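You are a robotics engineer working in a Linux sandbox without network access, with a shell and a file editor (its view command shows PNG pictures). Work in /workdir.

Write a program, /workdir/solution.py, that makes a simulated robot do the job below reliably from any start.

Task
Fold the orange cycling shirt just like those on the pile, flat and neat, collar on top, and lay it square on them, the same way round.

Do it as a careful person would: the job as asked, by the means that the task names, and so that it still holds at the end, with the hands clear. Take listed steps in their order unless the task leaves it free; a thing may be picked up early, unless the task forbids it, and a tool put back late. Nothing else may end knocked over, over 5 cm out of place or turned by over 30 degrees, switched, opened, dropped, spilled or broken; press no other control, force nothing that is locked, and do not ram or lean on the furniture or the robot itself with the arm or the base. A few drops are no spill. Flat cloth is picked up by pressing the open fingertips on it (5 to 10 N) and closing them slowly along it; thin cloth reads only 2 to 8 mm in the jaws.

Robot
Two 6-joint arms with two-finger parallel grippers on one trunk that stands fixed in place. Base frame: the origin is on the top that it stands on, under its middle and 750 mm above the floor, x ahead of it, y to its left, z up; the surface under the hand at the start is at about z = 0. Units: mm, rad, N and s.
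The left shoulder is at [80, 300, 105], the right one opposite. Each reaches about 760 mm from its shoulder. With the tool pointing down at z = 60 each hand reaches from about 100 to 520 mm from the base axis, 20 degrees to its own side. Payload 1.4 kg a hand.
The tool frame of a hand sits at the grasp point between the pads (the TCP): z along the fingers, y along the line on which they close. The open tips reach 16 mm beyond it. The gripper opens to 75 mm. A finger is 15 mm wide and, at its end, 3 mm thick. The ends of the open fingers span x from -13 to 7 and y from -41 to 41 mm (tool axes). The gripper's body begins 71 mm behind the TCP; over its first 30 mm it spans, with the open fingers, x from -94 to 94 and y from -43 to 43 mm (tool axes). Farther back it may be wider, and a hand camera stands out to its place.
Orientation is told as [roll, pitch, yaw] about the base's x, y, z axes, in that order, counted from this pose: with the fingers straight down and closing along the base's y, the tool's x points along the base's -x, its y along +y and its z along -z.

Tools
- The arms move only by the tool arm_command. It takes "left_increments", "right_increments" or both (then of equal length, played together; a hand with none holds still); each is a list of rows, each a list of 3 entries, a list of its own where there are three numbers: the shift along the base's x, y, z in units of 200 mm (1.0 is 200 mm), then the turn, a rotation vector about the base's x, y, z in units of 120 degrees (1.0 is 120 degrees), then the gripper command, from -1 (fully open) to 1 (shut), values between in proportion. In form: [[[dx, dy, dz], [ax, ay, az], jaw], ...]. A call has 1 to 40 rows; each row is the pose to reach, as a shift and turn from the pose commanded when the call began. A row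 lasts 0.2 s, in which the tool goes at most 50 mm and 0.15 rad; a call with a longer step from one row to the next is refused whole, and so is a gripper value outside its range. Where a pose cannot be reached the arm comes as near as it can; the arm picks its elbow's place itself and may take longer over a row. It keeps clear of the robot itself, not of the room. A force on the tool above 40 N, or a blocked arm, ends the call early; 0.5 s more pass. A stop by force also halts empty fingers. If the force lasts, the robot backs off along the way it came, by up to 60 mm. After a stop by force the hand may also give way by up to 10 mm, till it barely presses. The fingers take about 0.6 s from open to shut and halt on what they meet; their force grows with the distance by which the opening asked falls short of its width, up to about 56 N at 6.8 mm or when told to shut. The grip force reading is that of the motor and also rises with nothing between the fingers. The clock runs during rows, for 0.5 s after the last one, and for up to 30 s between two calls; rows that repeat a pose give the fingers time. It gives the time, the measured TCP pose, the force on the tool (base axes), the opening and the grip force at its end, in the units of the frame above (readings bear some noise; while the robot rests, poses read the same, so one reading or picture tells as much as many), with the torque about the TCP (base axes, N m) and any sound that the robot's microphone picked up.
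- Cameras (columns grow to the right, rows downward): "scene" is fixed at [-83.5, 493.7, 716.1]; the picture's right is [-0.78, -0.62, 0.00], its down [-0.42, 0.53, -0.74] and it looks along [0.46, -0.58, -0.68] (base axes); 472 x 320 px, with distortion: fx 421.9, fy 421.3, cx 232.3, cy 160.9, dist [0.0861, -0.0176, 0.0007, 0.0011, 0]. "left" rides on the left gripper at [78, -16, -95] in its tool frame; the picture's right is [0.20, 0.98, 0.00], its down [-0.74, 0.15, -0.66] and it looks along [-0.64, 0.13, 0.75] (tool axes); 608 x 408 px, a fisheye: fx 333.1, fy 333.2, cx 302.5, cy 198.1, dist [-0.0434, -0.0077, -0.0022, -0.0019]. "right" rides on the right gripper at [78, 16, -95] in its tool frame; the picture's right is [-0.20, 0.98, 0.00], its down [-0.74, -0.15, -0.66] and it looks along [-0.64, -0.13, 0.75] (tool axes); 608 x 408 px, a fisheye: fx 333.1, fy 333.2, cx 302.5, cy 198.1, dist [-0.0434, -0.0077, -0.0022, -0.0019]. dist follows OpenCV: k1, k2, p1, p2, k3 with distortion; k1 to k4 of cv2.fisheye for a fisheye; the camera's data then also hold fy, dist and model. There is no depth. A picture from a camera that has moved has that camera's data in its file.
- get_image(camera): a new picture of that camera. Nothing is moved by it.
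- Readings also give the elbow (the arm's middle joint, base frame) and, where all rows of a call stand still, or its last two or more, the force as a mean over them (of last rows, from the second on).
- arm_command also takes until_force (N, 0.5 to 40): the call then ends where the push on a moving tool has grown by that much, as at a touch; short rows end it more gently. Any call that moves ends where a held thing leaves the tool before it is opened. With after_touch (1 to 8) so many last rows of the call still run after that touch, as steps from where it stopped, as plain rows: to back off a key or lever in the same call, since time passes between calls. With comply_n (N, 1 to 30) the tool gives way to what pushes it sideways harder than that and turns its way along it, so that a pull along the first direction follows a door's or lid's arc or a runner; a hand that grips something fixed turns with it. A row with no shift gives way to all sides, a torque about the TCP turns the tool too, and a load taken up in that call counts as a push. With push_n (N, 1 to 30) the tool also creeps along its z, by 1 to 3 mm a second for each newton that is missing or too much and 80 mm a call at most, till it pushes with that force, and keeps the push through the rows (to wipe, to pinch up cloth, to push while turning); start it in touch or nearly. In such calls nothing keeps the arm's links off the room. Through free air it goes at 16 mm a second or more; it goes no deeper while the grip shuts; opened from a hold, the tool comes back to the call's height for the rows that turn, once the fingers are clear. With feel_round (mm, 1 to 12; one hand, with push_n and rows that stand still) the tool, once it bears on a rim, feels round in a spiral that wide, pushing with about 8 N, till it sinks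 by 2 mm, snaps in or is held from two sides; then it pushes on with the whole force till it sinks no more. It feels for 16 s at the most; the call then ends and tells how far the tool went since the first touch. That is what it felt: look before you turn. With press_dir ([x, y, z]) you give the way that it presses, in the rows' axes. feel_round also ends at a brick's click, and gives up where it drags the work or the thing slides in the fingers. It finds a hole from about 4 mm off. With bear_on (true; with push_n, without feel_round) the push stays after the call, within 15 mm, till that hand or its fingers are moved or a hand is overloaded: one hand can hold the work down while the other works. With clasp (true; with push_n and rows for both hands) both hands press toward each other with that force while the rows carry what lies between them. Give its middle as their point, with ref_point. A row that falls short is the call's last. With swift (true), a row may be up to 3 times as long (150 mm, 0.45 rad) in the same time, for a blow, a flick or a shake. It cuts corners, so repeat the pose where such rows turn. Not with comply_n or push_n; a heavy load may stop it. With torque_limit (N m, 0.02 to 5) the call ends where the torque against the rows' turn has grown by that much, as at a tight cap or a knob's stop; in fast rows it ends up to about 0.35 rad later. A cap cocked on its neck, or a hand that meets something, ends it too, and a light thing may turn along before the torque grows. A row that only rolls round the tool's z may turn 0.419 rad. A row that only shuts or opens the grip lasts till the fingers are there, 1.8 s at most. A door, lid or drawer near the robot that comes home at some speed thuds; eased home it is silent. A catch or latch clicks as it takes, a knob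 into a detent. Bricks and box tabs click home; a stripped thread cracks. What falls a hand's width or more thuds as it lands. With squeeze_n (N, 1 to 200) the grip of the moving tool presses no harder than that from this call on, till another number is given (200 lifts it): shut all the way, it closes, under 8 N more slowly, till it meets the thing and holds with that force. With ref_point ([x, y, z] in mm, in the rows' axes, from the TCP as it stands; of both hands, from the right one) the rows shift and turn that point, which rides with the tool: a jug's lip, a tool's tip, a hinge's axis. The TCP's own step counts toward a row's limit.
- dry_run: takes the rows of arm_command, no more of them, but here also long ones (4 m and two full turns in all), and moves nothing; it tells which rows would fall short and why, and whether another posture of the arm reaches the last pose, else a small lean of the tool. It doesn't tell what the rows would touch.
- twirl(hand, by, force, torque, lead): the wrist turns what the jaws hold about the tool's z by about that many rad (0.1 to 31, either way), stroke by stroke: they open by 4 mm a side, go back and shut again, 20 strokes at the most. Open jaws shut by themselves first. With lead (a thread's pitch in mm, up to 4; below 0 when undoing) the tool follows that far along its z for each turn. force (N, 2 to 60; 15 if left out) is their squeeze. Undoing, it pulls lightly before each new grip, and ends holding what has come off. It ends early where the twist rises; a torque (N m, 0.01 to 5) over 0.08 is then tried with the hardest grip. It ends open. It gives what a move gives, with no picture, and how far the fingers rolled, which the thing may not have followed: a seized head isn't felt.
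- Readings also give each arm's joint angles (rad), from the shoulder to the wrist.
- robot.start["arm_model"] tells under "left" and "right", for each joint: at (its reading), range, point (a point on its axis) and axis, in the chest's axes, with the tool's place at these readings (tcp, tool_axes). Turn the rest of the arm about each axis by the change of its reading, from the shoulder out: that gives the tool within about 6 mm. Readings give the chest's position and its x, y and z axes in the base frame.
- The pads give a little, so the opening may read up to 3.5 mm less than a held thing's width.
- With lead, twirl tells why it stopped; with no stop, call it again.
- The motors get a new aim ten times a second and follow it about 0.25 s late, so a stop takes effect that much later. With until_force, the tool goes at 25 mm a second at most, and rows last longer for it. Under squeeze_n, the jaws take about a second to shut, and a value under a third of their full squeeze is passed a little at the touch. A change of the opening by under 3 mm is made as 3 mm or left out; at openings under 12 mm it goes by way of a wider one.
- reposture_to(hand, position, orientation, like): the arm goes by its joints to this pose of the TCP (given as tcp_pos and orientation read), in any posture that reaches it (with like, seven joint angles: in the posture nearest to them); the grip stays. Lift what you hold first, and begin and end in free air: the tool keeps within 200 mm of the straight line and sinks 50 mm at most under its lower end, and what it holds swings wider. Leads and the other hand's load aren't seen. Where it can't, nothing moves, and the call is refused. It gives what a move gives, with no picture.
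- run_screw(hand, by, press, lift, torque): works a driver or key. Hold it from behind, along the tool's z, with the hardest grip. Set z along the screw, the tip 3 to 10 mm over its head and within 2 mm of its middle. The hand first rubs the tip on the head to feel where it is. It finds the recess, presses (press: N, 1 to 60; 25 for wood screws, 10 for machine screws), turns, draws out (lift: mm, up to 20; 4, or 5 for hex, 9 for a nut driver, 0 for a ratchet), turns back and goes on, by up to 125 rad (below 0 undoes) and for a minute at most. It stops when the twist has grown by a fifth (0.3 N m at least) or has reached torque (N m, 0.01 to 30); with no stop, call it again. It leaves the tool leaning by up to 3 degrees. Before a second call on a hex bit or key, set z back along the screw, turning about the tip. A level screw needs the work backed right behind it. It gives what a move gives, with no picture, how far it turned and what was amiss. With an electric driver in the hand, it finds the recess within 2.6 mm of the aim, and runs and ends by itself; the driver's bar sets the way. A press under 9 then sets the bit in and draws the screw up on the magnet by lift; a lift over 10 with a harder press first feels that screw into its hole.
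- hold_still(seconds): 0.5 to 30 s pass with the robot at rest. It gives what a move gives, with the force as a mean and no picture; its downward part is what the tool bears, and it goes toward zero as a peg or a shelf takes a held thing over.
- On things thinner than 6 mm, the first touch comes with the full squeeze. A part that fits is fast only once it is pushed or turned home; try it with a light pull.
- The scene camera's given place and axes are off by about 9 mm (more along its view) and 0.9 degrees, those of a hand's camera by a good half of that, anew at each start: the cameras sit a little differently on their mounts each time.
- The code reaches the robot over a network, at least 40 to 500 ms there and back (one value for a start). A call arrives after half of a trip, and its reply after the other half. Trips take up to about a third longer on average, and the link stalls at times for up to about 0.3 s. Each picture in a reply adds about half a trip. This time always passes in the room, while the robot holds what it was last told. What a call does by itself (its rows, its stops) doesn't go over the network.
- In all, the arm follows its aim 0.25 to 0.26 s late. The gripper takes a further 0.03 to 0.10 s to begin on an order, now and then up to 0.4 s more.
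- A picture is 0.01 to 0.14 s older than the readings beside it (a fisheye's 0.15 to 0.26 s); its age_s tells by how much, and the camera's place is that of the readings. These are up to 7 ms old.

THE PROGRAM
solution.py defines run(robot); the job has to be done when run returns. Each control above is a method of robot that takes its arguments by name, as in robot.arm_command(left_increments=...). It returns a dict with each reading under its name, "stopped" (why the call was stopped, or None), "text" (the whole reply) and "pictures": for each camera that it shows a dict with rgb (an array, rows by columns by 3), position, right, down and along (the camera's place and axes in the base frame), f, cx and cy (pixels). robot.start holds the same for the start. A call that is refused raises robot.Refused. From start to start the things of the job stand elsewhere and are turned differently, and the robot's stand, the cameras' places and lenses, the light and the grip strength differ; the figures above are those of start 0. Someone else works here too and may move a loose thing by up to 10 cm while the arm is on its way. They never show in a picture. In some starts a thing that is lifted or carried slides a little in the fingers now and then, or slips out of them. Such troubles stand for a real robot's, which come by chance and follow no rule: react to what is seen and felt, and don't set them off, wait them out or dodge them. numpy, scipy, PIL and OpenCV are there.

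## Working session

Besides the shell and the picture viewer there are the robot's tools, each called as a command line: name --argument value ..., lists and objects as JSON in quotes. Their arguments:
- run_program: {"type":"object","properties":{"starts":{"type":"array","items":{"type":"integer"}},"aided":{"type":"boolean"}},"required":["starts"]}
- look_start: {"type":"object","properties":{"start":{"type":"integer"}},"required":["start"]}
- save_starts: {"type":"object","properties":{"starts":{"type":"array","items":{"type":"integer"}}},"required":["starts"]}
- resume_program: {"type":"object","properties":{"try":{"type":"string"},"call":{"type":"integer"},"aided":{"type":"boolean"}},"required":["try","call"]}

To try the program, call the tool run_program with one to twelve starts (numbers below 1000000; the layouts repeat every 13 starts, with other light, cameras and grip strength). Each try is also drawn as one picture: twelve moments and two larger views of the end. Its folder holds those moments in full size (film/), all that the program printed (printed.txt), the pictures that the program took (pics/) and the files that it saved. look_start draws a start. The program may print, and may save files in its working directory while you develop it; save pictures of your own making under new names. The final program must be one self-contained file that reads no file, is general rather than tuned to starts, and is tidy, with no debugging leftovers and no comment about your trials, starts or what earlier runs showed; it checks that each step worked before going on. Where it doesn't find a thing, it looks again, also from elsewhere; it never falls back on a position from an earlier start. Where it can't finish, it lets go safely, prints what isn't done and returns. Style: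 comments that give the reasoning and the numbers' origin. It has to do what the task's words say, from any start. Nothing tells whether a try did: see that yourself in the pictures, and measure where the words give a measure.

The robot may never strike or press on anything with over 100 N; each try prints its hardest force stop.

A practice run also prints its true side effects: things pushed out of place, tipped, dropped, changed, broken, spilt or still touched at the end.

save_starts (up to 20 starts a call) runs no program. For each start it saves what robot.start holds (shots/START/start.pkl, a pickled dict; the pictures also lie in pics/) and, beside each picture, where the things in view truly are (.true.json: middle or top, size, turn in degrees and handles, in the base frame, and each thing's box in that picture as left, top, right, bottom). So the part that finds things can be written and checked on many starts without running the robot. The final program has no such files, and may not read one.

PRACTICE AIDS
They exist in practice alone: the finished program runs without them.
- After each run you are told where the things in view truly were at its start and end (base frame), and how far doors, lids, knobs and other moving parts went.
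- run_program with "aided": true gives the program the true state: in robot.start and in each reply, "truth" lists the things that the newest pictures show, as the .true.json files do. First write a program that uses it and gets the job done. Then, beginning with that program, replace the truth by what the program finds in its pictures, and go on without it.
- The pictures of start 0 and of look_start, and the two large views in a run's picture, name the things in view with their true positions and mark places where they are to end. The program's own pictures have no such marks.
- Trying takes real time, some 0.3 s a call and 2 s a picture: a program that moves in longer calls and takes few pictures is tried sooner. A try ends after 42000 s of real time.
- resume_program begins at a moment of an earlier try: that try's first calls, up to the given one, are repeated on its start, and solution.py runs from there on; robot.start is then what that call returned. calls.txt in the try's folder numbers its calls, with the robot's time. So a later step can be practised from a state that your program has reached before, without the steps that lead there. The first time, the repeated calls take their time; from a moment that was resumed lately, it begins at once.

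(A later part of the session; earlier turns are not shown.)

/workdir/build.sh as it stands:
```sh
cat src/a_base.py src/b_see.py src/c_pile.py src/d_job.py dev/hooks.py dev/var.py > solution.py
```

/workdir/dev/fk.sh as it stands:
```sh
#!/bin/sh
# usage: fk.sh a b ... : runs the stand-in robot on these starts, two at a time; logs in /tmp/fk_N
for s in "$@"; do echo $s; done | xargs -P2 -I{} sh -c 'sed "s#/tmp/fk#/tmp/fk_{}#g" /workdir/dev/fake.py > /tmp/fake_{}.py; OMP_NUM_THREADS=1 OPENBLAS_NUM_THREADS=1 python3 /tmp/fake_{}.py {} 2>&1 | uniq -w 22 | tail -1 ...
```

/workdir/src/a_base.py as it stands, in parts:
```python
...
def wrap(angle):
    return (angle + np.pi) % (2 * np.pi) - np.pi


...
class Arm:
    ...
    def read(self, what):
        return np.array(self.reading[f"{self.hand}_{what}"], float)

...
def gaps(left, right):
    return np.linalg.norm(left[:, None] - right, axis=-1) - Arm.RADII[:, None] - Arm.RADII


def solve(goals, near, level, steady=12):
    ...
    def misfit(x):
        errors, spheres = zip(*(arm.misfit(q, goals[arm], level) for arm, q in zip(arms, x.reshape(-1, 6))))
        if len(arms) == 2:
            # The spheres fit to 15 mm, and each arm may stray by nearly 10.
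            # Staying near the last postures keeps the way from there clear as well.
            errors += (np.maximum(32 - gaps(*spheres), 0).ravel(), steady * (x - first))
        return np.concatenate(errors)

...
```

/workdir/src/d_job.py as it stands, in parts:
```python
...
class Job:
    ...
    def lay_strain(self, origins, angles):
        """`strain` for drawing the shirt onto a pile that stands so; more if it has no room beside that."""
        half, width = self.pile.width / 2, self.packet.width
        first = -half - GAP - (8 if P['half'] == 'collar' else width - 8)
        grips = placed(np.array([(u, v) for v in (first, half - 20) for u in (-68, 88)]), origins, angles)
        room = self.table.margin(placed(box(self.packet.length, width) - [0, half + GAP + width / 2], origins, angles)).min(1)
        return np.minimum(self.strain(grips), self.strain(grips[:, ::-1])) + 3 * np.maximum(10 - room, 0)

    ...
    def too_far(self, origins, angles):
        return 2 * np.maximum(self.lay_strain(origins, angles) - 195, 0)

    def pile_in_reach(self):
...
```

```bash
cd /workdir; python3 - <<'E'
import re
s=open('src/d_job.py').read()
s=s.replace("""        return 2 * np.maximum(self.lay_strain(origins, angles) - 195, 0)
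""","""        return 2 * np.maximum(self.lay_strain(origins, angles) - 195, 0) + 300 * np.maximum(np.abs(wrap(angles)) - 0.7, 0)
""")
open('src/d_job.py','w').write(s)
E
sh build.sh; time sh dev/fk.sh 0 3 8 9; for s in 0 3 8 9; do echo "--- $s"; grep -E "^(GOAL|PLAN |PILE|PACKET|FAILED|==)" /tmp/fk_$s/log.txt | tr '\n' ';' | cut -c1-1500; echo; done
```

```text
start 0 sim 173 cpu 22.4 l1.8 l14.3 lr18.0 GOAL [390. -30.] 374.26 [315.7  215.05] l2.4 GOAL [  3. 240.   3.] [315.7  215.05] 14.26 l7.6 l0.0 lr11.0
   !!! arms close 14 lay 7 17 False
   !!! arms close 12 lay 8 17 False
   !!! arms close 14 lay 9 17 False
   !!! arms close 12 lay 10 17 False
   !!! arms close 14 lay 11 17 False
   !!! arms close 12 lay 12 17 False
   !!! arms close 14 lay 13 17 False
   !!! arms close 12 lay 14 17 False
   !!! arms close 14 lay 15 17 False
   !!! arms close 12 lay 16 17 False
   !!! arms close 16 lay 0 5 False
start 3 sim 191 cpu 25.1 l5.7 r0.0 lr20.3 GOAL [300. -60.] 360.71 [294.71 199.19] l0.0 GOAL [ 0. 60.  0.] [348.35 430.76] -26.79 l0.0 GOAL [  3. 240.   2.] [294.28 199.55] 0.76 l7.1 l0.0 lr11.6
   !!! arms close 16 lay 8 18 False
   !!! arms close 15 lay 9 18 False
   !!! arms close 16 lay 10 18 False
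   !!! arms close 15 lay 11 18 False
   !!! arms close 16 lay 12 18 False
   !!! arms close 15 lay 13 18 False
   !!! arms close 16 lay 14 18 False
   !!! arms close 15 lay 15 18 False
   !!! arms close 16 lay 16 18 False
   !!! arms close 15 lay 17 18 False
   !!! arms close 18 lay 0 6 False
start 8 sim 189 cpu 22.0 l4.6 r3.1 GOAL [297.04 -11.36] 5.77 [300.   0.] 0.77 207.58 r0.0 lr50.7 GOAL [390. -60.] 368.14 [344.17 191.64] r0.0 GOAL [  3. 210.   1.] [344.17 191.64] 8.14 l0.0 l0.0 lr14.0
   !!! arms close 14 lay 6 17 False
   !!! arms close 16 lay 7 17 False
   !!! arms close 14 lay 8 17 False
   !!! arms close 16 lay 9 17 False
   !!! arms close 14 lay 10 17 False
   !!! arms close 16 lay 11 17 False
   !!! arms close 14 lay 12 17 False
   !!! arms close 16 lay 13 17 False
   !!! arms close 14 lay 14 17 False
   !!! arms close 16 lay 15 17 False
   !!! arms close 14 lay 16 17 False
start 9 sim 187 cpu 23.0 l5.7 l0.0 GOAL [300.99  53.73] -3.96 [300.  10.] 1.04 213.99 l0.0 lr34.4 GOAL [300. -70.] 355.05 [313.69 188.63] l0.0 GOAL [  3. 210.   0.] [313.69 188.63] -4.95 l0.0 l0.0 lr11.7
--- 0
== survey;PILE [342. 448.] 333.0 227.0 175.0 42.0;== fold_sleeve;PLAN l 1.8;== fold_sleeve;PLAN l 14.3;== fold_in_half;PLAN lr 18.0;PACKET left [410. -34.] 172.8 225.0 175.0;PILE [342. 448.] 333.0 227.0 175.0 42.0;GOAL [390. -30.] 374.26 [315.7  215.05];== slide;PLAN l 2.4;== push_pile;GOAL [  3. 240.   3.] [315.7  215.05] 14.26;PLAN l 7.6;PILE [316. 215.] 14.3 227.0 175.0 42.0;PACKET left [391. -29.] 374.3 225.0 175.0;== slide;PLAN l 0.0;PACKET left [367.  19.] 14.3 225.0 175.0;== lay;PLAN lr 11.0;PACKET left [317. 216.] 14.3 225.0 175.0;

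--- 3
== survey;PILE [295. 458.] 333.1 226.0 175.0 42.0;== fold_sleeve;PLAN l 5.7;== fold_sleeve;PLAN r 0.0;== fold_in_half;PLAN lr 20.3;PACKET right [426.  19.] 182.8 226.0 175.0;PILE [295. 458.] 333.2 226.0 175.0 42.0;GOAL [300. -60.] 360.71 [294.71 199.19];== slide;PLAN l 0.0;== push_pile;GOAL [ 0. 60.  0.] [348.35 430.76] -26.79;PLAN l 0.0;PILE [348. 431.] 333.3 226.0 175.0 42.0;== push_pile;GOAL [  3. 240.   2.] [294.28 199.55] 0.76;PLAN l 7.1;PILE [294. 200.] 0.9 226.0 175.0 42.0;PACKET left [301. -59.] 360.9 224.0 175.0;== slide;PLAN l 0.0;PACKET left [298.  -2.] 1.0 225.0 174.0;== lay;PLAN lr 11.6;PACKET left [295. 200.] 1.0 225.0 175.0;

--- 8
== survey;PILE [337. 400.] 356.0 227.0 175.0 42.0;== fold_sleeve;PLAN l 4.6;== fold_sleeve;PLAN r 3.1;GOAL [297.04 -11.36] 5.77 [300.   0.] 0.77 207.58;== slide;PLAN r 0.0;== fold_in_half;PLAN lr 50.7;PACKET right [416.   4.] 180.8 225.0 175.0;PILE [336. 401.] 356.1 227.0 175.0 42.0;GOAL [390. -60.] 368.14 [344.17 191.64];== slide;PLAN r 0.0;== push_pile;GOAL [  3. 210.   1.] [344.17 191.64] 8.14;PLAN l 0.0;PILE [344. 193.] 8.3 227.0 175.0 42.0;PACKET left [391. -58.] 368.2 225.0 175.0;== slide;PLAN l 0.0;PACKET left [373.  -6.] 8.4 225.0 175.0;== lay;PLAN lr 14.0;PACKET left [343. 194.] 8.4 226.0 175.0;

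--- 9
== survey;PILE [332. 397.] 355.0 227.0 175.0 42.0;== fold_sleeve;PLAN l 5.7;== fold_sleeve;PLAN l 0.0;GOAL [300.99  53.73] -3.96 [300.  10.] 1.04 213.99;== slide;PLAN l 0.0;== fold_in_half;PLAN lr 34.4;PACKET left [416.  15.] 180.8 225.0 175.0;PILE [332. 398.] 355.1 227.0 175.0 42.0;GOAL [300. -70.] 355.05 [313.69 188.63];== slide;PLAN l 0.0;== push_pile;GOAL [  3. 210.   0.] [313.69 188.63] -4.95;PLAN l 0.0;PILE [313. 190.] 355.1 227.0 175.0 42.0;PACKET left [301. -69.] 354.9 225.0 175.0;== slide;PLAN l 0.0;PACKET left [297. -11.] 355.1 225.0 175.0;== lay;PLAN lr 11.7;PACKET left [314. 191.] 355.1 225.0 175.0;

real	0m50.196s
user	1m33.931s
sys	0m0.833s
```

```bash
cd /workdir; cat dev/fake.py | head -120
```

```text
"""A stand-in robot: ideal arms, and flat drawings of ideal folds. Catches crashes and unreachable rows."""
import pickle,json,sys,time,os
os.makedirs('/tmp/fk',exist_ok=True); src=open('/workdir/solution.py').read()
exec(open('/workdir/dev/lib.py').read())
os.chdir('/tmp/fk')
class Fake:
    class Refused(Exception): pass
    def __init__(s,i,G):
        s.G=G
        s.start=pickle.load(open(f'/workdir/shots/{i}/start.pkl','rb'))
        s.start['truth']=t=json.load(open(f'/workdir/shots/{i}/pics/000_scene.true.json'))['things']
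        c=np.array(t[0]['own_corners'])[:,:2]; n=np.array(t[0]['neck'][:2])
        s.frame=G['Frame'](n,G['bearing']((c[0]+c[1])/2-n)); s.pile=G['Frame'](t[1]['centre'][:2],np.radians(t[1]['yaw']-90))
        s.r={k:v for k,v in s.start.items() if k!='arm_model'}
        s.k={h:Kin(s.start,h) for h in('left','right')}
        s.c={h:[np.array(s.r[h+'_tcp_pos']),rpy(s.r[h+'_orientation'])] for h in s.k}
        s.q={h:s.k[h].q0.copy() for h in s.k}; s.pinches=0; s.cam={}
        for h in s.k:
            p=s.start['pictures'][h]; R=s.c[h][1]; s.cam[h]=(cam_axes(p)@R,R.T@(p['position']-s.c[h][0]))
        for h in s.k: s.start['pictures'][h]=s.get_image(h)['pictures'][h]
    def arm_command(s,left_increments=None,right_increments=None,swift=False,push_n=None,**kw):
        s.r=dict(s.r); n=0; tr={}
        for h,rows in(('left',left_increments),('right',right_increments)):
            if not rows: continue
            assert len(rows)<=40; n=len(rows)
            p0,Q0=s.c[h]; pl,Ql=p0,Q0
            for d,a,j in rows:
                p=p0+200*np.array(d); Q=rotv(np.array(a)*2*np.pi/3)@Q0; m=3 if swift else 1
                assert np.linalg.norm(p-pl)<=50*m and np.linalg.norm(logr(Q@Ql.T))<=.15*m,('step',p-pl,logr(Q@Ql.T))
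                assert -1<=j<=1
                q,e=s.k[h].ik(p,Q,s.q[h],margin=0)
                if e>1: print('   !!! unreachable',h,np.round(p),round(e,1),np.round(q,2))
                if swift and p[2]<30: print('   !!! low swift',h,np.round(p))
                s.q[h]=q; pl,Ql=p,Q; tr.setdefault(h,[]).append(q)
            
            s.c[h]=[p,Q]
            s.r[h+'_tcp_pos']=list(p); s.r[h+'_orientation']=list(Rot.from_matrix(Q@R0).as_euler('xyz'))
            s.r[h+'_joint angles']=list(np.insert(s.q[h],2,0)); s.r[h+'_finger_gap']=max(2.5,(1-j)*37.5)
            s.r[h+'_wrist_force']=[0,0,6.0 if push_n else 0]; s.r['stopped']=None
        if '_S' in s.G and s.G['_S']['job']:
            J=s.G['_S']['job'].arms; gl=(np.zeros(3),0,np.zeros(3))
            for i in range(n):
                sp=[a.misfit(tr[a.hand][i] if a.hand in tr else s.q[a.hand],gl,0)[1] for a in J]
                g=(np.linalg.norm(sp[0][:,None]-sp[1],axis=-1)-J[0].RADII[:,None]-J[0].RADII).min()
                if g<18: print('   !!! arms close',round(g),s.G['_S']['job'].stage,i,n,swift)
        s.r['time']+=.2*n+.8+(1 if push_n else 0)
        return s.r
    def dry_run(s,**k): return {'text':'x'}
    def hold_still(s,seconds): return s.r
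    def get_image(s,camera):
        s.r['time']+=.4; G=s.G
        pic=dict(s.start['pictures'][camera])
        if camera!='scene':
            p,R=s.c[camera]; A=s.cam[camera][0]@R.T
            pic.update(position=p+R@s.cam[camera][1],right=A[0],down=A[1],along=A[2])
            im=np.full((408,608,3),50,np.uint8)
            def draw(fr,poly,z,col):
                P=fr.world(G['along_line'](np.vstack([poly,poly[:1]]),5))
                cv2.fillPoly(im,[np.round(project0(pic,np.c_[P,np.full(len(P),z)])*8).astype(np.int32)],col,cv2.LINE_AA,3)
            yy,xx=np.mgrid[:408,:608]; d=G['unproject'](pic,np.c_[xx.ravel(),yy.ravel()][::1].astype(float))@A if not hasattr(s,'ray'+camera) else getattr(s,'ray'+camera)@A
            setattr(s,'ray'+camera,d@A.T); X=pic['position'][:2]+d[:,:2]*(-pic['position'][2]/np.minimum(d[:,2:],-.01))
            ok=(X[:,0]<545)&(X[:,0]>-100) if s.frame.origin[1]>-200 else (X.sum(1)<600)&(X[:,0]-X[:,1]<1100)
            for b in ((0,0),(60,300),(60,-300)): ok&=np.hypot(*(X-b).T)>(45 if b[1]==0 else 70)
            im[ok.reshape(408,608)]=215
            cut=G['Shirt'].CUT; k=s.pinches
            def half(sl,co,L=433): return cut if not sl else np.vstack([cut[:5],[(5,92)]+([(L,80)] if co else [(300,97),(433,100)])])
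            def both(a,b): return np.vstack([a[::-1],b[1:]*[1,-1]])
            pk=both(half(1,1,208),half(1,1,208))
            job=G['_S']['job'] if '_S' in G else None
            draw(job.pile.frame if job and job.table else s.pile,pk-[96,0],32,(60,130,200))
            log=open('log.txt').read() if os.path.exists('log.txt') else ''
            fr=job.frame if job and job.frame and 'fold_sleeve' in log else s.frame
            k=log.count('GAP fold_sleeve'); c=0; k=min(k,2) if k!=1 or True else k
            if job and job.packet: draw(job.packet.frame,pk-[96,0],job.packet.height+9,(235,120,50))
            else: draw(fr,both(half(k>0,c>0),half(k>1,c>1)),3,(235,120,50))
            pic['rgb']=im
        return {'pictures':{camera:pic},'truth':s.start['truth'],'stopped':None,'text':'taken'}
for i in map(int,sys.argv[1:]):
    os.system('rm -f /tmp/fk/*'); G={}; exec(compile(src,'solution.py','exec'),G)
    t=time.process_time(); f=Fake(i,G); G['run'](f)
    L=open('log.txt').read().split('\n') if os.path.exists('log.txt') else []
    print('start',i,'sim %.0f cpu %.1f'%(f.r['time'],time.process_time()-t),' '.join(l[5:].replace(' ','') if l.startswith('PLAN') else l for l in L if l.startswith(('PLAN ','GOAL'))))
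```

```bash
cd /workdir; python3 - <<'E'
s=open('src/a_base.py').read()
s=s.replace("np.maximum(32 - gaps(*spheres), 0).ravel()","np.maximum((40 if level else 32) - gaps(*spheres), 0).ravel()")
open('src/a_base.py','w').write(s)
E
sh build.sh; time sh dev/fk.sh 0 3 8 9 7 4 5 6 | cut -c1-250; grep PLANDETAIL /tmp/fk_3/log.txt | cut -c1-200
```

```text
start 0 sim 173 cpu 24.2 l1.8 l14.3 lr19.2 GOAL [390. -30.] 374.26 [315.7  215.05] l2.4 GOAL [  3. 240.   3.] [315.7  215.05] 14.26 l7.6 l0.0 lr11.9
   !!! arms close 17 lay 2 17 False
start 3 sim 191 cpu 28.3 l5.7 r0.0 lr21.7 GOAL [300. -60.] 360.71 [294.71 199.19] l0.0 GOAL [ 0. 60.  0.] [348.35 430.76] -26.79 l0.0 GOAL [  3. 240.   2.] [294.28 199.55] 0.76 l7.1 l0.0 lr14.4
start 8 sim 188 cpu 23.6 l4.6 r3.1 GOAL [297.04 -11.36] 5.77 [300.   0.] 0.77 207.58 r0.0 lr50.7 GOAL [390. -60.] 368.14 [344.17 191.64] r0.0 GOAL [  3. 210.   1.] [344.17 191.64] 8.14 l0.0 l0.0 lr14.1
   !!! arms close 17 lay 2 17 False
start 9 sim 187 cpu 26.7 l5.7 l0.0 GOAL [300.99  53.73] -3.96 [300.  10.] 1.04 213.99 l0.0 lr34.4 GOAL [300. -70.] 355.05 [313.69 188.63] l0.0 GOAL [  3. 210.   0.] [313.69 188.63] -4.95 l0.0 l0.0 lr16.1
   !!! arms close 17 fold_in_half 14 17 False
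   !!! arms close 11 lay 2 11 True
   !!! arms close 3 lay 3 11 True
start 7 sim 188 cpu 27.9 l5.4 r8.6 lr14.2 GOAL [250. -70.] 351.45 [278.5  187.34] l0.0 GOAL [ 0. 80.  0.] [354.   445.72] -24.02 l0.0 GOAL [  3. 270.   1.] [278.22 186.93] -8.54 l8.1 l0.0 lr15.5
   !!! arms close 17 fold_in_half 9 19 False
   !!! arms close 16 fold_in_half 10 19 False
   !!! arms close 17 fold_in_half 11 19 False
   !!! arms close 16 fold_in_half 12 19 False
   !!! arms close 17 fold_in_half 13 19 False
   !!! arms close 16 fold_in_half 14 19 False
   !!! arms close 17 fold_in_half 15 19 False
   !!! arms close 16 fold_in_half 16 19 False
   !!! arms close 17 fold_in_half 17 19 False
   !!! arms close 16 fold_in_half 18 19 False
   !!! arms close 18 fold_in_half 0 7 False
start 4 sim 182 cpu 28.9 r0.0 r2.2 GOAL [ 433.4  -221.56] 50.82 [ 400. -130.] 50.82 221.12 r0.0 lr29.4 GOAL [430. -90.] 40.17 [282.06 124.58] r0.0 r0.0 lr9.9
start 5 sim 170 cpu 18.3 r0.0 r0.0 GOAL [ 419.15 -241.52] 46.26 [ 400. -130.] 46.26 223.04 r0.0 lr40.0 r0.0 lr37.5
start 6 sim 183 cpu 23.4 r0.0 r14.1 GOAL [ 507.89 -321.68] 13.62 [ 420. -160.] 23.62 252.52 r0.0 lr13.2 GOAL [ 430. -100.] 47.06 [269.37 106.3 ] r5.3 r0.0 lr10.2
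  PLANDETAIL [94. 79.  2.] [102. -74.   2.] sep 153 gap 38 9 9 -18/  1 cam 1.0  30/ -5 cam-0.9 [ 1.4 -0.3  2.5  0.6  1.5 -0.1] [ 1.3 -0.4  2.6  0.4  1.3 -0.4]
  PLANDETAIL [134.  81.  64.] [141. -72.  64.] sep 153 gap 32 9 9 -17/  8 cam 1.0  25/ -1 cam-0.9 [ 1.4 -0.3  2.3  0.9  1.7 -0.2] [ 1.1 -0.3  2.3  0.8  1.4 -0.4]
  PLANDETAIL [205.  84. 124.] [213. -68. 124.] sep 153 gap 32 9 9 -16/ 16 cam 1.0  22/  4 cam-0.9 [ 1.1 -0.3  2.   1.   1.7 -0.4] [ 1.  -0.2  2.   1.   1.4 -0.6]
  PLANDETAIL [293.  88. 152.] [301. -64. 152.] sep 152 gap 32 9 9 -15/ 18 cam 1.0  20/  8 cam-0.9 [ 0.9 -0.1  1.8  1.1  1.7 -0.7] [ 0.8  0.   1.6  1.1  1.4 -0.8]
  PLANDETAIL [373.  91. 134.] [380. -59. 134.] sep 151 gap 32 9 9 -14/ 15 cam 1.0  18/  8 cam-0.9 [ 0.7  0.1  1.6  1.   1.6 -0.9] [ 0.6  0.3  1.4  1.1  1.4 -1. ]
  PLANDETAIL [445.  95.  83.] [452. -56.  83.] sep 150 gap 32 9 9 -14/ 12 cam 1.0  17/  9 cam-1.0 [ 0.5  0.4  1.4  1.   1.5 -1. ] [ 0.6  0.5  1.2  1.1  1.4 -1. ]
  PLANDETAIL [493.  97.  24.] [500. -53.  24.] sep 150 gap 32 9 9 -14/  9 cam 1.0  15/  9 cam-1.0 [ 0.5  0.7  1.3  0.9  1.4 -1.1] [ 0.5  0.8  1.1  1.   1.4 -1.1]
  PLANDETAIL [383.  74.   2.] [230.  80.   2.] sep 153 gap 39 14 15  16/ -2 cam-1.0  21/ -2 cam 0.9 [0.6 0.4 1.7 0.8 1.7 0.7] [ 1.4  0.5  1.7  0.8  1.9 -1.8]
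  PLANDETAIL [383.  74.  45.] [230.  80.  45.] sep 153 gap 31 14 15  14/ -1 cam-1.0  18/ -3 cam 0.9 [0.6 0.4 1.6 1.  1.7 0.7] [ 1.4  0.4  1.6  1.   1.9 -1.8]
  PLANDETAIL [383.  80.  87.] [230.  86.  87.] sep 153 gap 30 14 15  15/  1 cam-1.0  21/ -6 cam 0.9 [0.6 0.3 1.5 1.1 1.7 0.6] [ 1.4  0.4  1.6  1.   1.9 -1.8]
  PLANDETAIL [382. 130.  87.] [229. 137.  87.] sep 153 gap 31 14 15   5/  7 cam-1.0  10/-17 cam 1.0 [0.4 0.4 1.5 1.2 1.5 0.4] [ 1.3  0.4  1.5  0.9  1.7 -1.8]
  PLANDETAIL [381. 187.  87.] [228. 193.  87.] sep 153 gap 32 3 9   3/  6 cam-1.0   0/-24 cam 1.0 [0.3 0.3 1.5 1.2 1.5 0.3] [ 1.3  0.5  1.3  0.9  1.5 -1.9]
  PLANDETAIL [380. 234.  70.] [227. 240.  70.] sep 153 gap 31 3 9   4/  4 cam-1.0  -7/-27 cam 1.0 [0.2 0.3 1.6 1.1 1.5 0.2] [ 1.3  0.7  1.1  0.9  1.3 -1.9]
  PLANDETAIL [380. 262.  54.] [227. 269.  54.] sep 153 gap 32 3 9   5/  3 cam-1.0  -9/-27 cam 1.0 [0.1 0.3 1.7 1.  1.5 0.1] [ 1.3  0.9  0.9  0.9  1.3 -1.9]
real	1m50.527s
user	3m24.181s
sys	0m1.579s
```

```bash
cd /workdir; cat > dev/var.py <<'E'
SNAP=dict(fold_in_half=('laid',),lay=('apex',)); SCENE=('lay','fold_in_half')
SLOW=dict(swing=(0.1,0.28,0.5,0.7,0.88),swing_step=48); MID=dict(swing=(0.1,0.28,0.5,0.7,0.88)); FAST=dict(swing=(0.2,0.55,0.88))
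VARIANTS={0:dict(stop=1),1:dict(stop=1,half_z=16,half_apex=.35,**SLOW),2:dict(stop=1,half='hem',**FAST),3:dict(stop=1,half_z=24,half_apex=.7,sleeve_iron=0,**MID),
9:dict(stop=1,half='hem',half_z=16,roll_z=150,vh=84),8:dict(stop=1,half_open=22,half_in=6,half_step=45,drag_z=30,bulge=10),7:dict(stop=1,half_apex=.35,half_iron=70,half_short=40,sleeve_iron=40,**FAST),
4:{},5:dict(half='hem',roll_z=90,**MID),6:dict(half_apex=.7,half_z=16,vh=84,**SLOW),10:dict(half_open=22,half_in=6,drag_z=60,**FAST),12:dict(half='hem',half_z=24,bulge=35,sleeve_iron=40)}
E
sh build.sh; time sh dev/fk.sh 1 2 9 7 10 12 | cut -c1-250
```

```text
   !!! arms close 11 fold_in_half 11 17 False
   !!! arms close 13 fold_in_half 12 17 False
start 2 sim 177 cpu 22.7 l6.6 l10.4 lr13.7 GOAL [ 350. -120.] -10.16 [386.37 134.35] r0.0 GOAL [  3. 360.  -2.] [386.37 134.35] -10.16 l0.0 r0.0 lr19.8
start 1 sim 189 cpu 25.9 l6.6 l2.8 GOAL [309.75  32.4 ] -0.75 [310.   0.] -0.75 206.48 l0.0 lr23.7 GOAL [380. -50.] 11.14 [344.87 204.81] l2.4 GOAL [  3. 300.   0.] [344.87 204.81] 11.14 l2.2 l0.0 lr13.6
   !!! arms close 17 fold_in_half 14 17 False
   !!! arms close 18 fold_in_half 15 17 False
start 9 sim 185 cpu 28.7 l5.7 l0.0 GOAL [300.99  53.73] -3.96 [300.  10.] 1.04 213.99 l0.0 lr14.3 GOAL [300. -70.] 355.05 [313.69 188.63] l0.0 GOAL [  3. 210.   0.] [313.69 188.63] -4.95 l0.0 l0.0 lr16.0
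start 7 sim 195 cpu 30.4 l5.4 r8.6 lr52.9 GOAL [250. -70.] 351.45 [278.5  187.34] l0.0 GOAL [ 0. 80.  0.] [354.   445.72] -24.02 l0.0 GOAL [  3. 270.   1.] [278.22 186.93] -8.54 l8.1 l0.0 lr18.3
start 12 sim 174 cpu 18.1 r0.0 r0.0 GOAL [ 426.95 -230.66] 50.86 [ 400. -130.] 50.86 222.92 r0.0 lr39.4 r0.0 lr43.6
start 10 sim 181 cpu 23.5 r0.0 r5.0 GOAL [ 458.07 -262.61] 38.71 [ 400. -130.] 38.71 228.95 r0.0 lr16.6 GOAL [420. -70.] 49.11 [264.08 142.98] r0.0 r0.0 lr9.8
real	1m17.526s
user	2m31.593s
sys	0m1.020s
```

run_program --starts '[0,1,2,3,7,8,9,4,5,6,10,12]' --aided true

```text
start 0: the program ran to its end; ended at 189 s after 117 calls; force stops 3, the hardest at 48 N; side effects: none; picture: runs/013_start0/film.png
truly, at the start (base frame, mm): orange cycling shirt middle [280.0, -11.0, 2.0], its own corners (two of the hem, then the upper outer ends) [[526.0, 133.0, 2.0], [495.0, -199.0, 2.0], [143.0, -252.0, 3.0], [189.0, 251.0, 3.0]], the middle of its top edge [78.0, 8.0, 2.0], 100% lying open; folded blue shirt middle [341.0, 448.0, 31.0], turned 63.0 degrees; folded yellow shirt middle [337.0, 455.0, 10.0], turned 60.0 degrees
truly, at the end (base frame, mm): orange cycling shirt middle [271.0, -15.0, 7.0], its own corners (two of the hem, then the upper outer ends) [[502.0, -3.0, 8.0], [495.0, -77.0, 14.0], [164.0, 55.0, 18.0], [142.0, -59.0, 9.0]], the middle of its top edge [78.0, 20.0, 2.0], 52% lying open; folded blue shirt middle [341.0, 448.0, 31.0], turned 63.0 degrees; folded yellow shirt middle [337.0, 455.0, 10.0], turned 60.0 degrees
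truly, parts that move: olive e-bike rear brake lever turns from 0 (shut) to 24 (open) degrees: -0 at the start, -0 to -0 on the way, -0 at the end
stop fold_in_half 1 (left hand): the force on the tool passed its limit a
stop fold_in_half 1 (left hand): the force on the tool passed its limit a
stop fold_in_half 3 (left hand): the force on the tool passed its limit a
stop fold_in_half 3 (left hand): the force on the tool passed its limit a
stop fold_in_half 2 (left hand): the force on the tool passed its limit a
stop fold_in_half 2 (left hand): the force on the tool passed its limit a
Not done: the end of the shirt could not be pinched

start 1: the program ran to its end; ended at 102 s after 56 calls; force stops 0; side effects: none; picture: runs/013_start1/film.png
truly, at the start (base frame, mm): orange cycling shirt middle [297.0, 34.0, 2.0], its own corners (two of the hem, then the upper outer ends) [[529.0, 200.0, 2.0], [528.0, -133.0, 2.0], [182.0, -218.0, 3.0], [183.0, 287.0, 3.0]], the middle of its top edge [94.0, 34.0, 2.0], 100% lying open; folded blue shirt middle [287.0, 499.0, 31.0], turned 101.0 degrees; folded yellow shirt middle [273.0, 498.0, 10.0], turned 99.0 degrees
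truly, at the end (base frame, mm): orange cycling shirt middle [286.0, 38.0, 8.0], its own corners (two of the hem, then the upper outer ends) [[502.0, 106.0, 6.0], [507.0, 12.0, 6.0], [166.0, 101.0, 21.0], [154.0, 17.0, 13.0]], the middle of its top edge [90.0, 39.0, 2.0], 48% lying open; olive e-bike rear brake lever middle [-230.0, 158.0, 332.0], turned to -0.0 degrees (shut 0.0, open 24.0); folded blue shirt middle [287.0, 499.0, 31.0], turned 101.0 degrees; folded yellow shirt middle [273.0, 498.0, 10.0], turned 99.0 degrees
truly, parts that move: olive e-bike rear brake lever turns from 0 (shut) to 24 (open) degrees: -0 at the start, -0 to -0 on the way, -0 at the end
Not done: a hand could not get down to the table

start 2: the program ran to its end; ended at 213 s after 103 calls; force stops 2, the hardest at 51 N; side effects: shirt pile was pushed out of place; picture: runs/013_start2/film.png
truly, at the start (base frame, mm): orange cycling shirt middle [274.0, -3.0, 2.0], its own corners (two of the hem, then the upper outer ends) [[509.0, 159.0, 2.0], [502.0, -174.0, 2.0], [154.0, -253.0, 3.0], [164.0, 252.0, 3.0]], the middle of its top edge [71.0, 1.0, 2.0], 100% lying open; folded blue shirt middle [323.0, 481.0, 31.0], turned 121.0 degrees; folded yellow shirt middle [310.0, 486.0, 10.0], turned 118.0 degrees
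truly, at the end (base frame, mm): orange cycling shirt middle [374.0, -50.0, 12.0], its own corners (two of the hem, then the upper outer ends) [[270.0, -4.0, 5.0], [262.0, -85.0, 7.0], [354.0, 19.0, 9.0], [326.0, -89.0, 5.0]], the middle of its top edge [266.0, -27.0, 2.0], 26% lying open; folded blue shirt middle [384.0, 170.0, 31.0], turned 83.0 degrees; folded yellow shirt middle [375.0, 182.0, 10.0], turned 82.0 degrees
stop fold_in_half 4 (right hand): the arm was blocked (hand on the other 
stop fold_in_half 4 (right hand): the arm was blocked (hand on the other 
stop push_pile 8 (left hand): the force on the tool passed its limit a
stop lay 6 (left hand): the force on the tool passed its limit a
Not done: the left arm was stopped on its way (stopped in row 6 (left hand): the force on the tool passed its limit at 51 N (the readings are from after the stop) (hand on the other arm); the commanded pose is now the measured one)

start 3: the program ran to its end; ended at 186 s after 106 calls; force stops 9, the hardest at 66 N; side effects: none; picture: runs/013_start3/film.png
truly, at the start (base frame, mm): orange cycling shirt middle [297.0, 11.0, 2.0], its own corners (two of the hem, then the upper outer ends) [[521.0, 187.0, 2.0], [535.0, -146.0, 2.0], [193.0, -246.0, 3.0], [172.0, 258.0, 3.0]], the middle of its top edge [94.0, 2.0, 2.0], 100% lying open; folded blue shirt middle [295.0, 458.0, 31.0], turned 63.0 degrees; folded yellow shirt middle [292.0, 465.0, 10.0], turned 60.0 degrees
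truly, at the end (base frame, mm): orange cycling shirt middle [276.0, -4.0, 7.0], its own corners (two of the hem, then the upper outer ends) [[499.0, 62.0, 7.0], [505.0, -49.0, 7.0], [158.0, 56.0, 22.0], [163.0, -80.0, 8.0]], the middle of its top edge [77.0, -17.0, 2.0], 50% lying open; folded blue shirt middle [295.0, 458.0, 31.0], turned 63.0 degrees; folded yellow shirt middle [292.0, 465.0, 10.0], turned 60.0 degrees
truly, parts that move: olive e-bike rear brake lever turns from 0 (shut) to 24 (open) degrees: -0 at the start, -0 to -0 on the way, -0 at the end
stop fold_in_half 1 (left hand): the force on the tool passed its limit a
stop fold_in_half 1 (left hand): the force on the tool passed its limit a
stop fold_in_half 3 (left hand): the force on the tool passed its limit a
stop fold_in_half 3 (left hand): the force on the tool passed its limit a
stop fold_in_half 2 (left hand): the force on the tool passed its limit a
stop fold_in_half 2 (left hand): the force on the tool passed its limit a
stop fold_in_half 3 (left hand): the force on the tool passed its limit a
stop fold_in_half 3 (left hand): the force on the tool passed its limit a
stop fold_in_half 1 (left hand): the force on the tool passed its limit a
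stop fold_in_half 1 (left hand): the force on the tool passed its limit a
stop fold_in_half 3 (left hand): the force on the tool passed its limit a
stop fold_in_half 3 (left hand): the force on the tool passed its limit a
stop fold_in_half 1 (left hand): the force on the tool passed its limit a
stop fold_in_half 1 (left hand): the force on the tool passed its limit a
stop fold_in_half 3 (left hand): the force on the tool passed its limit a
stop fold_in_half 3 (left hand): the force on the tool passed its limit a
stop fold_in_half 2 (left hand): the force on the tool passed its limit a
stop fold_in_half 2 (left hand): the force on the tool passed its limit a
Not done: the end of the shirt could not be pinched

start 7: the program ran to its end; ended at 120 s after 79 calls; force stops 3, the hardest at 57 N; side effects: none; picture: runs/013_start7/film.png
truly, at the start (base frame, mm): orange cycling shirt middle [278.0, -9.0, 2.0], its own corners (two of the hem, then the upper outer ends) [[511.0, 155.0, 2.0], [508.0, -178.0, 2.0], [160.0, -260.0, 3.0], [167.0, 244.0, 3.0]], the middle of its top edge [75.0, -7.0, 2.0], 100% lying open; folded blue shirt middle [282.0, 479.0, 31.0], turned 66.0 degrees; folded yellow shirt middle [277.0, 485.0, 10.0], turned 64.0 degrees
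truly, at the end (base frame, mm): orange cycling shirt middle [266.0, 0.0, 7.0], its own corners (two of the hem, then the upper outer ends) [[496.0, 6.0, 8.0], [495.0, -50.0, 9.0], [154.0, 59.0, 20.0], [143.0, -53.0, 9.0]], the middle of its top edge [65.0, 12.0, 2.0], 53% lying open; folded blue shirt middle [282.0, 479.0, 31.0], turned 66.0 degrees; folded yellow shirt middle [277.0, 485.0, 10.0], turned 64.0 degrees
stop fold_in_half 3 (right hand): the force on the tool passed its limit 
stop fold_in_half 3 (right hand): the force on the tool passed its limit 
stop fold_in_half 2 (right hand): the force on the tool passed its limit 
stop fold_in_half 2 (right hand): the force on the tool passed its limit 
stop fold_in_half 3 (right hand): the force on the tool passed its limit 
stop fold_in_half 3 (right hand): the force on the tool passed its limit 
, None, out, keepdims, initial, where)
ValueError: zero-size array to reduction operation minimum which has no identity

start 8: the program ran to its end; ended at 156 s after 114 calls; force stops 0; side effects: none; picture: runs/013_start8/film.png
truly, at the start (base frame, mm): orange cycling shirt middle [284.0, -15.0, 2.0], its own corners (two of the hem, then the upper outer ends) [[499.0, 173.0, 2.0], [530.0, -159.0, 2.0], [193.0, -277.0, 3.0], [146.0, 226.0, 3.0]], the middle of its top edge [82.0, -34.0, 2.0], 100% lying open; folded blue shirt middle [338.0, 400.0, 31.0], turned 86.0 degrees; folded yellow shirt middle [328.0, 412.0, 10.0], turned 83.0 degrees
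truly, at the end (base frame, mm): orange cycling shirt middle [278.0, -6.0, 7.0], its own corners (two of the hem, then the upper outer ends) [[498.0, 51.0, 7.0], [500.0, -46.0, 6.0], [153.0, 51.0, 18.0], [168.0, -78.0, 8.0]], the middle of its top edge [84.0, -30.0, 2.0], 49% lying open; folded blue shirt middle [338.0, 400.0, 31.0], turned 86.0 degrees; folded yellow shirt middle [328.0, 412.0, 10.0], turned 83.0 degrees
stop fold_in_half 2 (right hand): the arm was blocked (forearm on somethi
stop fold_in_half 2 (right hand): the arm was blocked (forearm on somethi
stop fold_in_half 4 (right hand): the arm was blocked (forearm on somethi
stop fold_in_half 4 (right hand): the arm was blocked (forearm on somethi
stop fold_in_half 3 (right hand): the arm was blocked (forearm on somethi
stop fold_in_half 3 (right hand): the arm was blocked (forearm on somethi
stop fold_in_half 4 (right hand): the arm was blocked (forearm on somethi
stop fold_in_half 4 (right hand): the arm was blocked (forearm on somethi
stop fold_in_half 5 (right hand): the arm was blocked (arm near the robot
stop fold_in_half 5 (right hand): the arm was blocked (arm near the robot
Not done: the end of the shirt could not be pinched

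start 9: the program ran to its end; ended at 297 s after 174 calls; force stops 0; side effects: shirt pile was pushed out of place; picture: runs/013_start9/film.png
truly, at the start (base frame, mm): orange cycling shirt middle [288.0, 51.0, 2.0], its own corners (two of the hem, then the upper outer ends) [[530.0, 202.0, 2.0], [508.0, -130.0, 2.0], [156.0, -193.0, 3.0], [190.0, 311.0, 3.0]], the middle of its top edge [86.0, 65.0, 2.0], 100% lying open; folded blue shirt middle [333.0, 397.0, 31.0], turned 85.0 degrees; folded yellow shirt middle [323.0, 410.0, 10.0], turned 83.0 degrees
truly, at the end (base frame, mm): orange cycling shirt middle [344.0, 171.0, 54.0], its own corners (two of the hem, then the upper outer ends) [[281.0, 78.0, 49.0], [240.0, 214.0, 53.0], [327.0, 110.0, 60.0], [281.0, 174.0, 52.0]], the middle of its top edge [242.0, 102.0, 43.0], 31% lying open; folded blue shirt middle [320.0, 178.0, 31.0], turned 116.0 degrees
truly, parts that move: olive e-bike rear brake lever turns from 0 (shut) to 24 (open) degrees: -0 at the start, -0 to -0 on the way, -0 at the end

start 4: the program ran to its end; ended at 108 s after 55 calls; force stops 0; side effects: none; picture: runs/013_start4/film.png
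truly, at the start (base frame, mm): orange cycling shirt middle [429.0, -236.0, 2.0], its own corners (two of the hem, then the upper outer ends) [[448.0, 49.0, 2.0], [705.0, -163.0, 2.0], [552.0, -485.0, 3.0], [162.0, -165.0, 3.0]], the middle of its top edge [301.0, -393.0, 2.0], 100% lying open; folded blue shirt middle [285.0, 125.0, 31.0], turned 130.0 degrees; folded yellow shirt middle [269.0, 127.0, 10.0], turned 128.0 degrees
truly, at the end (base frame, mm): orange cycling shirt middle [393.0, -150.0, 7.0], its own corners (two of the hem, then the upper outer ends) [[515.0, 44.0, 8.0], [556.0, 1.0, 7.0], [269.0, -207.0, 21.0], [380.0, -283.0, 10.0]], the middle of its top edge [272.0, -305.0, 2.0], 50% lying open; folded blue shirt middle [285.0, 125.0, 31.0], turned 130.0 degrees; folded yellow shirt middle [269.0, 127.0, 10.0], turned 128.0 degrees; olive e-bike rear brake lever middle [9.0, -475.0, 332.0], turned to -0.0 degrees (shut 0.0, open 24.0)
truly, parts that move: olive e-bike rear brake lever turns from 0 (shut) to 24 (open) degrees: -0 at the start, -0 to -0 on the way, -0 at the end
Not done: the left arm was stopped on its way (the left hand fell short)

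start 5: the program ran to its end; ended at 187 s after 107 calls; force stops 0; side effects: none; picture: runs/013_start5/film.png
truly, at the start (base frame, mm): orange cycling shirt middle [410.0, -261.0, 2.0], its own corners (two of the hem, then the upper outer ends) [[453.0, 22.0, 2.0], [691.0, -211.0, 2.0], [510.0, -519.0, 3.0], [149.0, -166.0, 3.0]], the middle of its top edge [268.0, -405.0, 2.0], 100% lying open; folded blue shirt middle [271.0, 107.0, 31.0], turned 139.0 degrees; folded yellow shirt middle [258.0, 101.0, 10.0], turned 136.0 degrees
truly, at the end (base frame, mm): orange cycling shirt middle [389.0, -152.0, 7.0], its own corners (two of the hem, then the upper outer ends) [[526.0, 32.0, 7.0], [591.0, -46.0, 8.0], [260.0, -181.0, 19.0], [353.0, -278.0, 11.0]], the middle of its top edge [241.0, -285.0, 2.0], 50% lying open; folded blue shirt middle [271.0, 107.0, 31.0], turned 139.0 degrees; folded yellow shirt middle [258.0, 101.0, 10.0], turned 136.0 degrees
truly, parts that move: olive e-bike rear brake lever turns from 0 (shut) to 24 (open) degrees: -0 at the start, -0 to -0 on the way, -0 at the end
Not done: the end of the shirt could not be pinched

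start 6: the program ran to its end; ended at 296 s after 151 calls; force stops 0; side effects: none; picture: runs/013_start6/film.png
truly, at the start (base frame, mm): orange cycling shirt middle [468.0, -263.0, 2.0], its own corners (two of the hem, then the upper outer ends) [[584.0, -2.0, 2.0], [752.0, -290.0, 2.0], [497.0, -537.0, 2.0], [241.0, -103.0, 3.0]], the middle of its top edge [293.0, -365.0, 2.0], 100% lying open; folded blue shirt middle [270.0, 106.0, 31.0], turned 137.0 degrees; folded yellow shirt middle [257.0, 103.0, 10.0], turned 135.0 degrees
truly, at the end (base frame, mm): orange cycling shirt middle [291.0, 112.0, 47.0], its own corners (two of the hem, then the upper outer ends) [[276.0, 4.0, 25.0], [153.0, 97.0, 47.0], [323.0, 88.0, 45.0], [237.0, 115.0, 51.0]], the middle of its top edge [227.0, 19.0, 43.0], 28% lying open; olive e-bike rear brake lever middle [9.0, -475.0, 332.0], turned to -0.0 degrees (shut 0.0, open 24.0); folded blue shirt middle [239.0, 135.0, 31.0], turned 141.0 degrees; folded yellow shirt middle [252.0, 108.0, 10.0], turned 135.0 degrees
truly, parts that move: olive e-bike rear brake lever turns from 0 (shut) to 24 (open) degrees: -0 at the start, -0 to -0 on the way, -0 at the end

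start 10: the program ran to its end; ended at 97 s after 55 calls; force stops 0; side effects: none; picture: runs/013_start10/film.png
truly, at the start (base frame, mm): orange cycling shirt middle [448.0, -278.0, 2.0], its own corners (two of the hem, then the upper outer ends) [[526.0, -3.0, 2.0], [733.0, -264.0, 2.0], [516.0, -546.0, 3.0], [202.0, -151.0, 3.0]], the middle of its top edge [290.0, -404.0, 2.0], 100% lying open; folded blue shirt middle [266.0, 142.0, 31.0], turned 139.0 degrees; folded yellow shirt middle [253.0, 136.0, 10.0], turned 136.0 degrees
truly, at the end (base frame, mm): orange cycling shirt middle [393.0, -150.0, 7.0], its own corners (two of the hem, then the upper outer ends) [[556.0, 10.0, 8.0], [598.0, -52.0, 7.0], [264.0, -178.0, 19.0], [362.0, -272.0, 11.0]], the middle of its top edge [249.0, -284.0, 2.0], 49% lying open; folded blue shirt middle [266.0, 142.0, 31.0], turned 139.0 degrees; folded yellow shirt middle [253.0, 136.0, 10.0], turned 136.0 degrees; olive e-bike rear brake lever middle [9.0, -475.0, 332.0], turned to -0.0 degrees (shut 0.0, open 24.0)
truly, parts that move: olive e-bike rear brake lever turns from 0 (shut) to 24 (open) degrees: -0 at the start, -0 to -0 on the way, -0 at the end
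Not done: the left arm was stopped on its way (the left hand fell short)

start 12: the program ran to its end; ended at 141 s after 71 calls; force stops 0; side effects: shirt pile is still touched; picture: runs/013_start12/film.png
truly, at the start (base frame, mm): orange cycling shirt middle [420.0, -245.0, 2.0], its own corners (two of the hem, then the upper outer ends) [[440.0, 39.0, 2.0], [696.0, -173.0, 2.0], [542.0, -494.0, 3.0], [153.0, -173.0, 3.0]], the middle of its top edge [291.0, -401.0, 2.0], 100% lying open; folded blue shirt middle [284.0, 119.0, 31.0], turned 134.0 degrees; folded yellow shirt middle [270.0, 119.0, 10.0], turned 132.0 degrees
truly, at the end (base frame, mm): orange cycling shirt middle [388.0, -146.0, 7.0], its own corners (two of the hem, then the upper outer ends) [[536.0, 26.0, 10.0], [570.0, -6.0, 11.0], [268.0, -203.0, 21.0], [365.0, -275.0, 11.0]], the middle of its top edge [251.0, -293.0, 2.0], 51% lying open; folded blue shirt middle [283.0, 120.0, 26.0], turned 135.0 degrees; folded yellow shirt middle [270.0, 119.0, 10.0], turned 132.0 degrees
truly, parts that move: olive e-bike rear brake lever turns from 0 (shut) to 24 (open) degrees: -0 at the start, -0 to -0 on the way, -0 at the end
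Not done: a hand could not get down to the table
```

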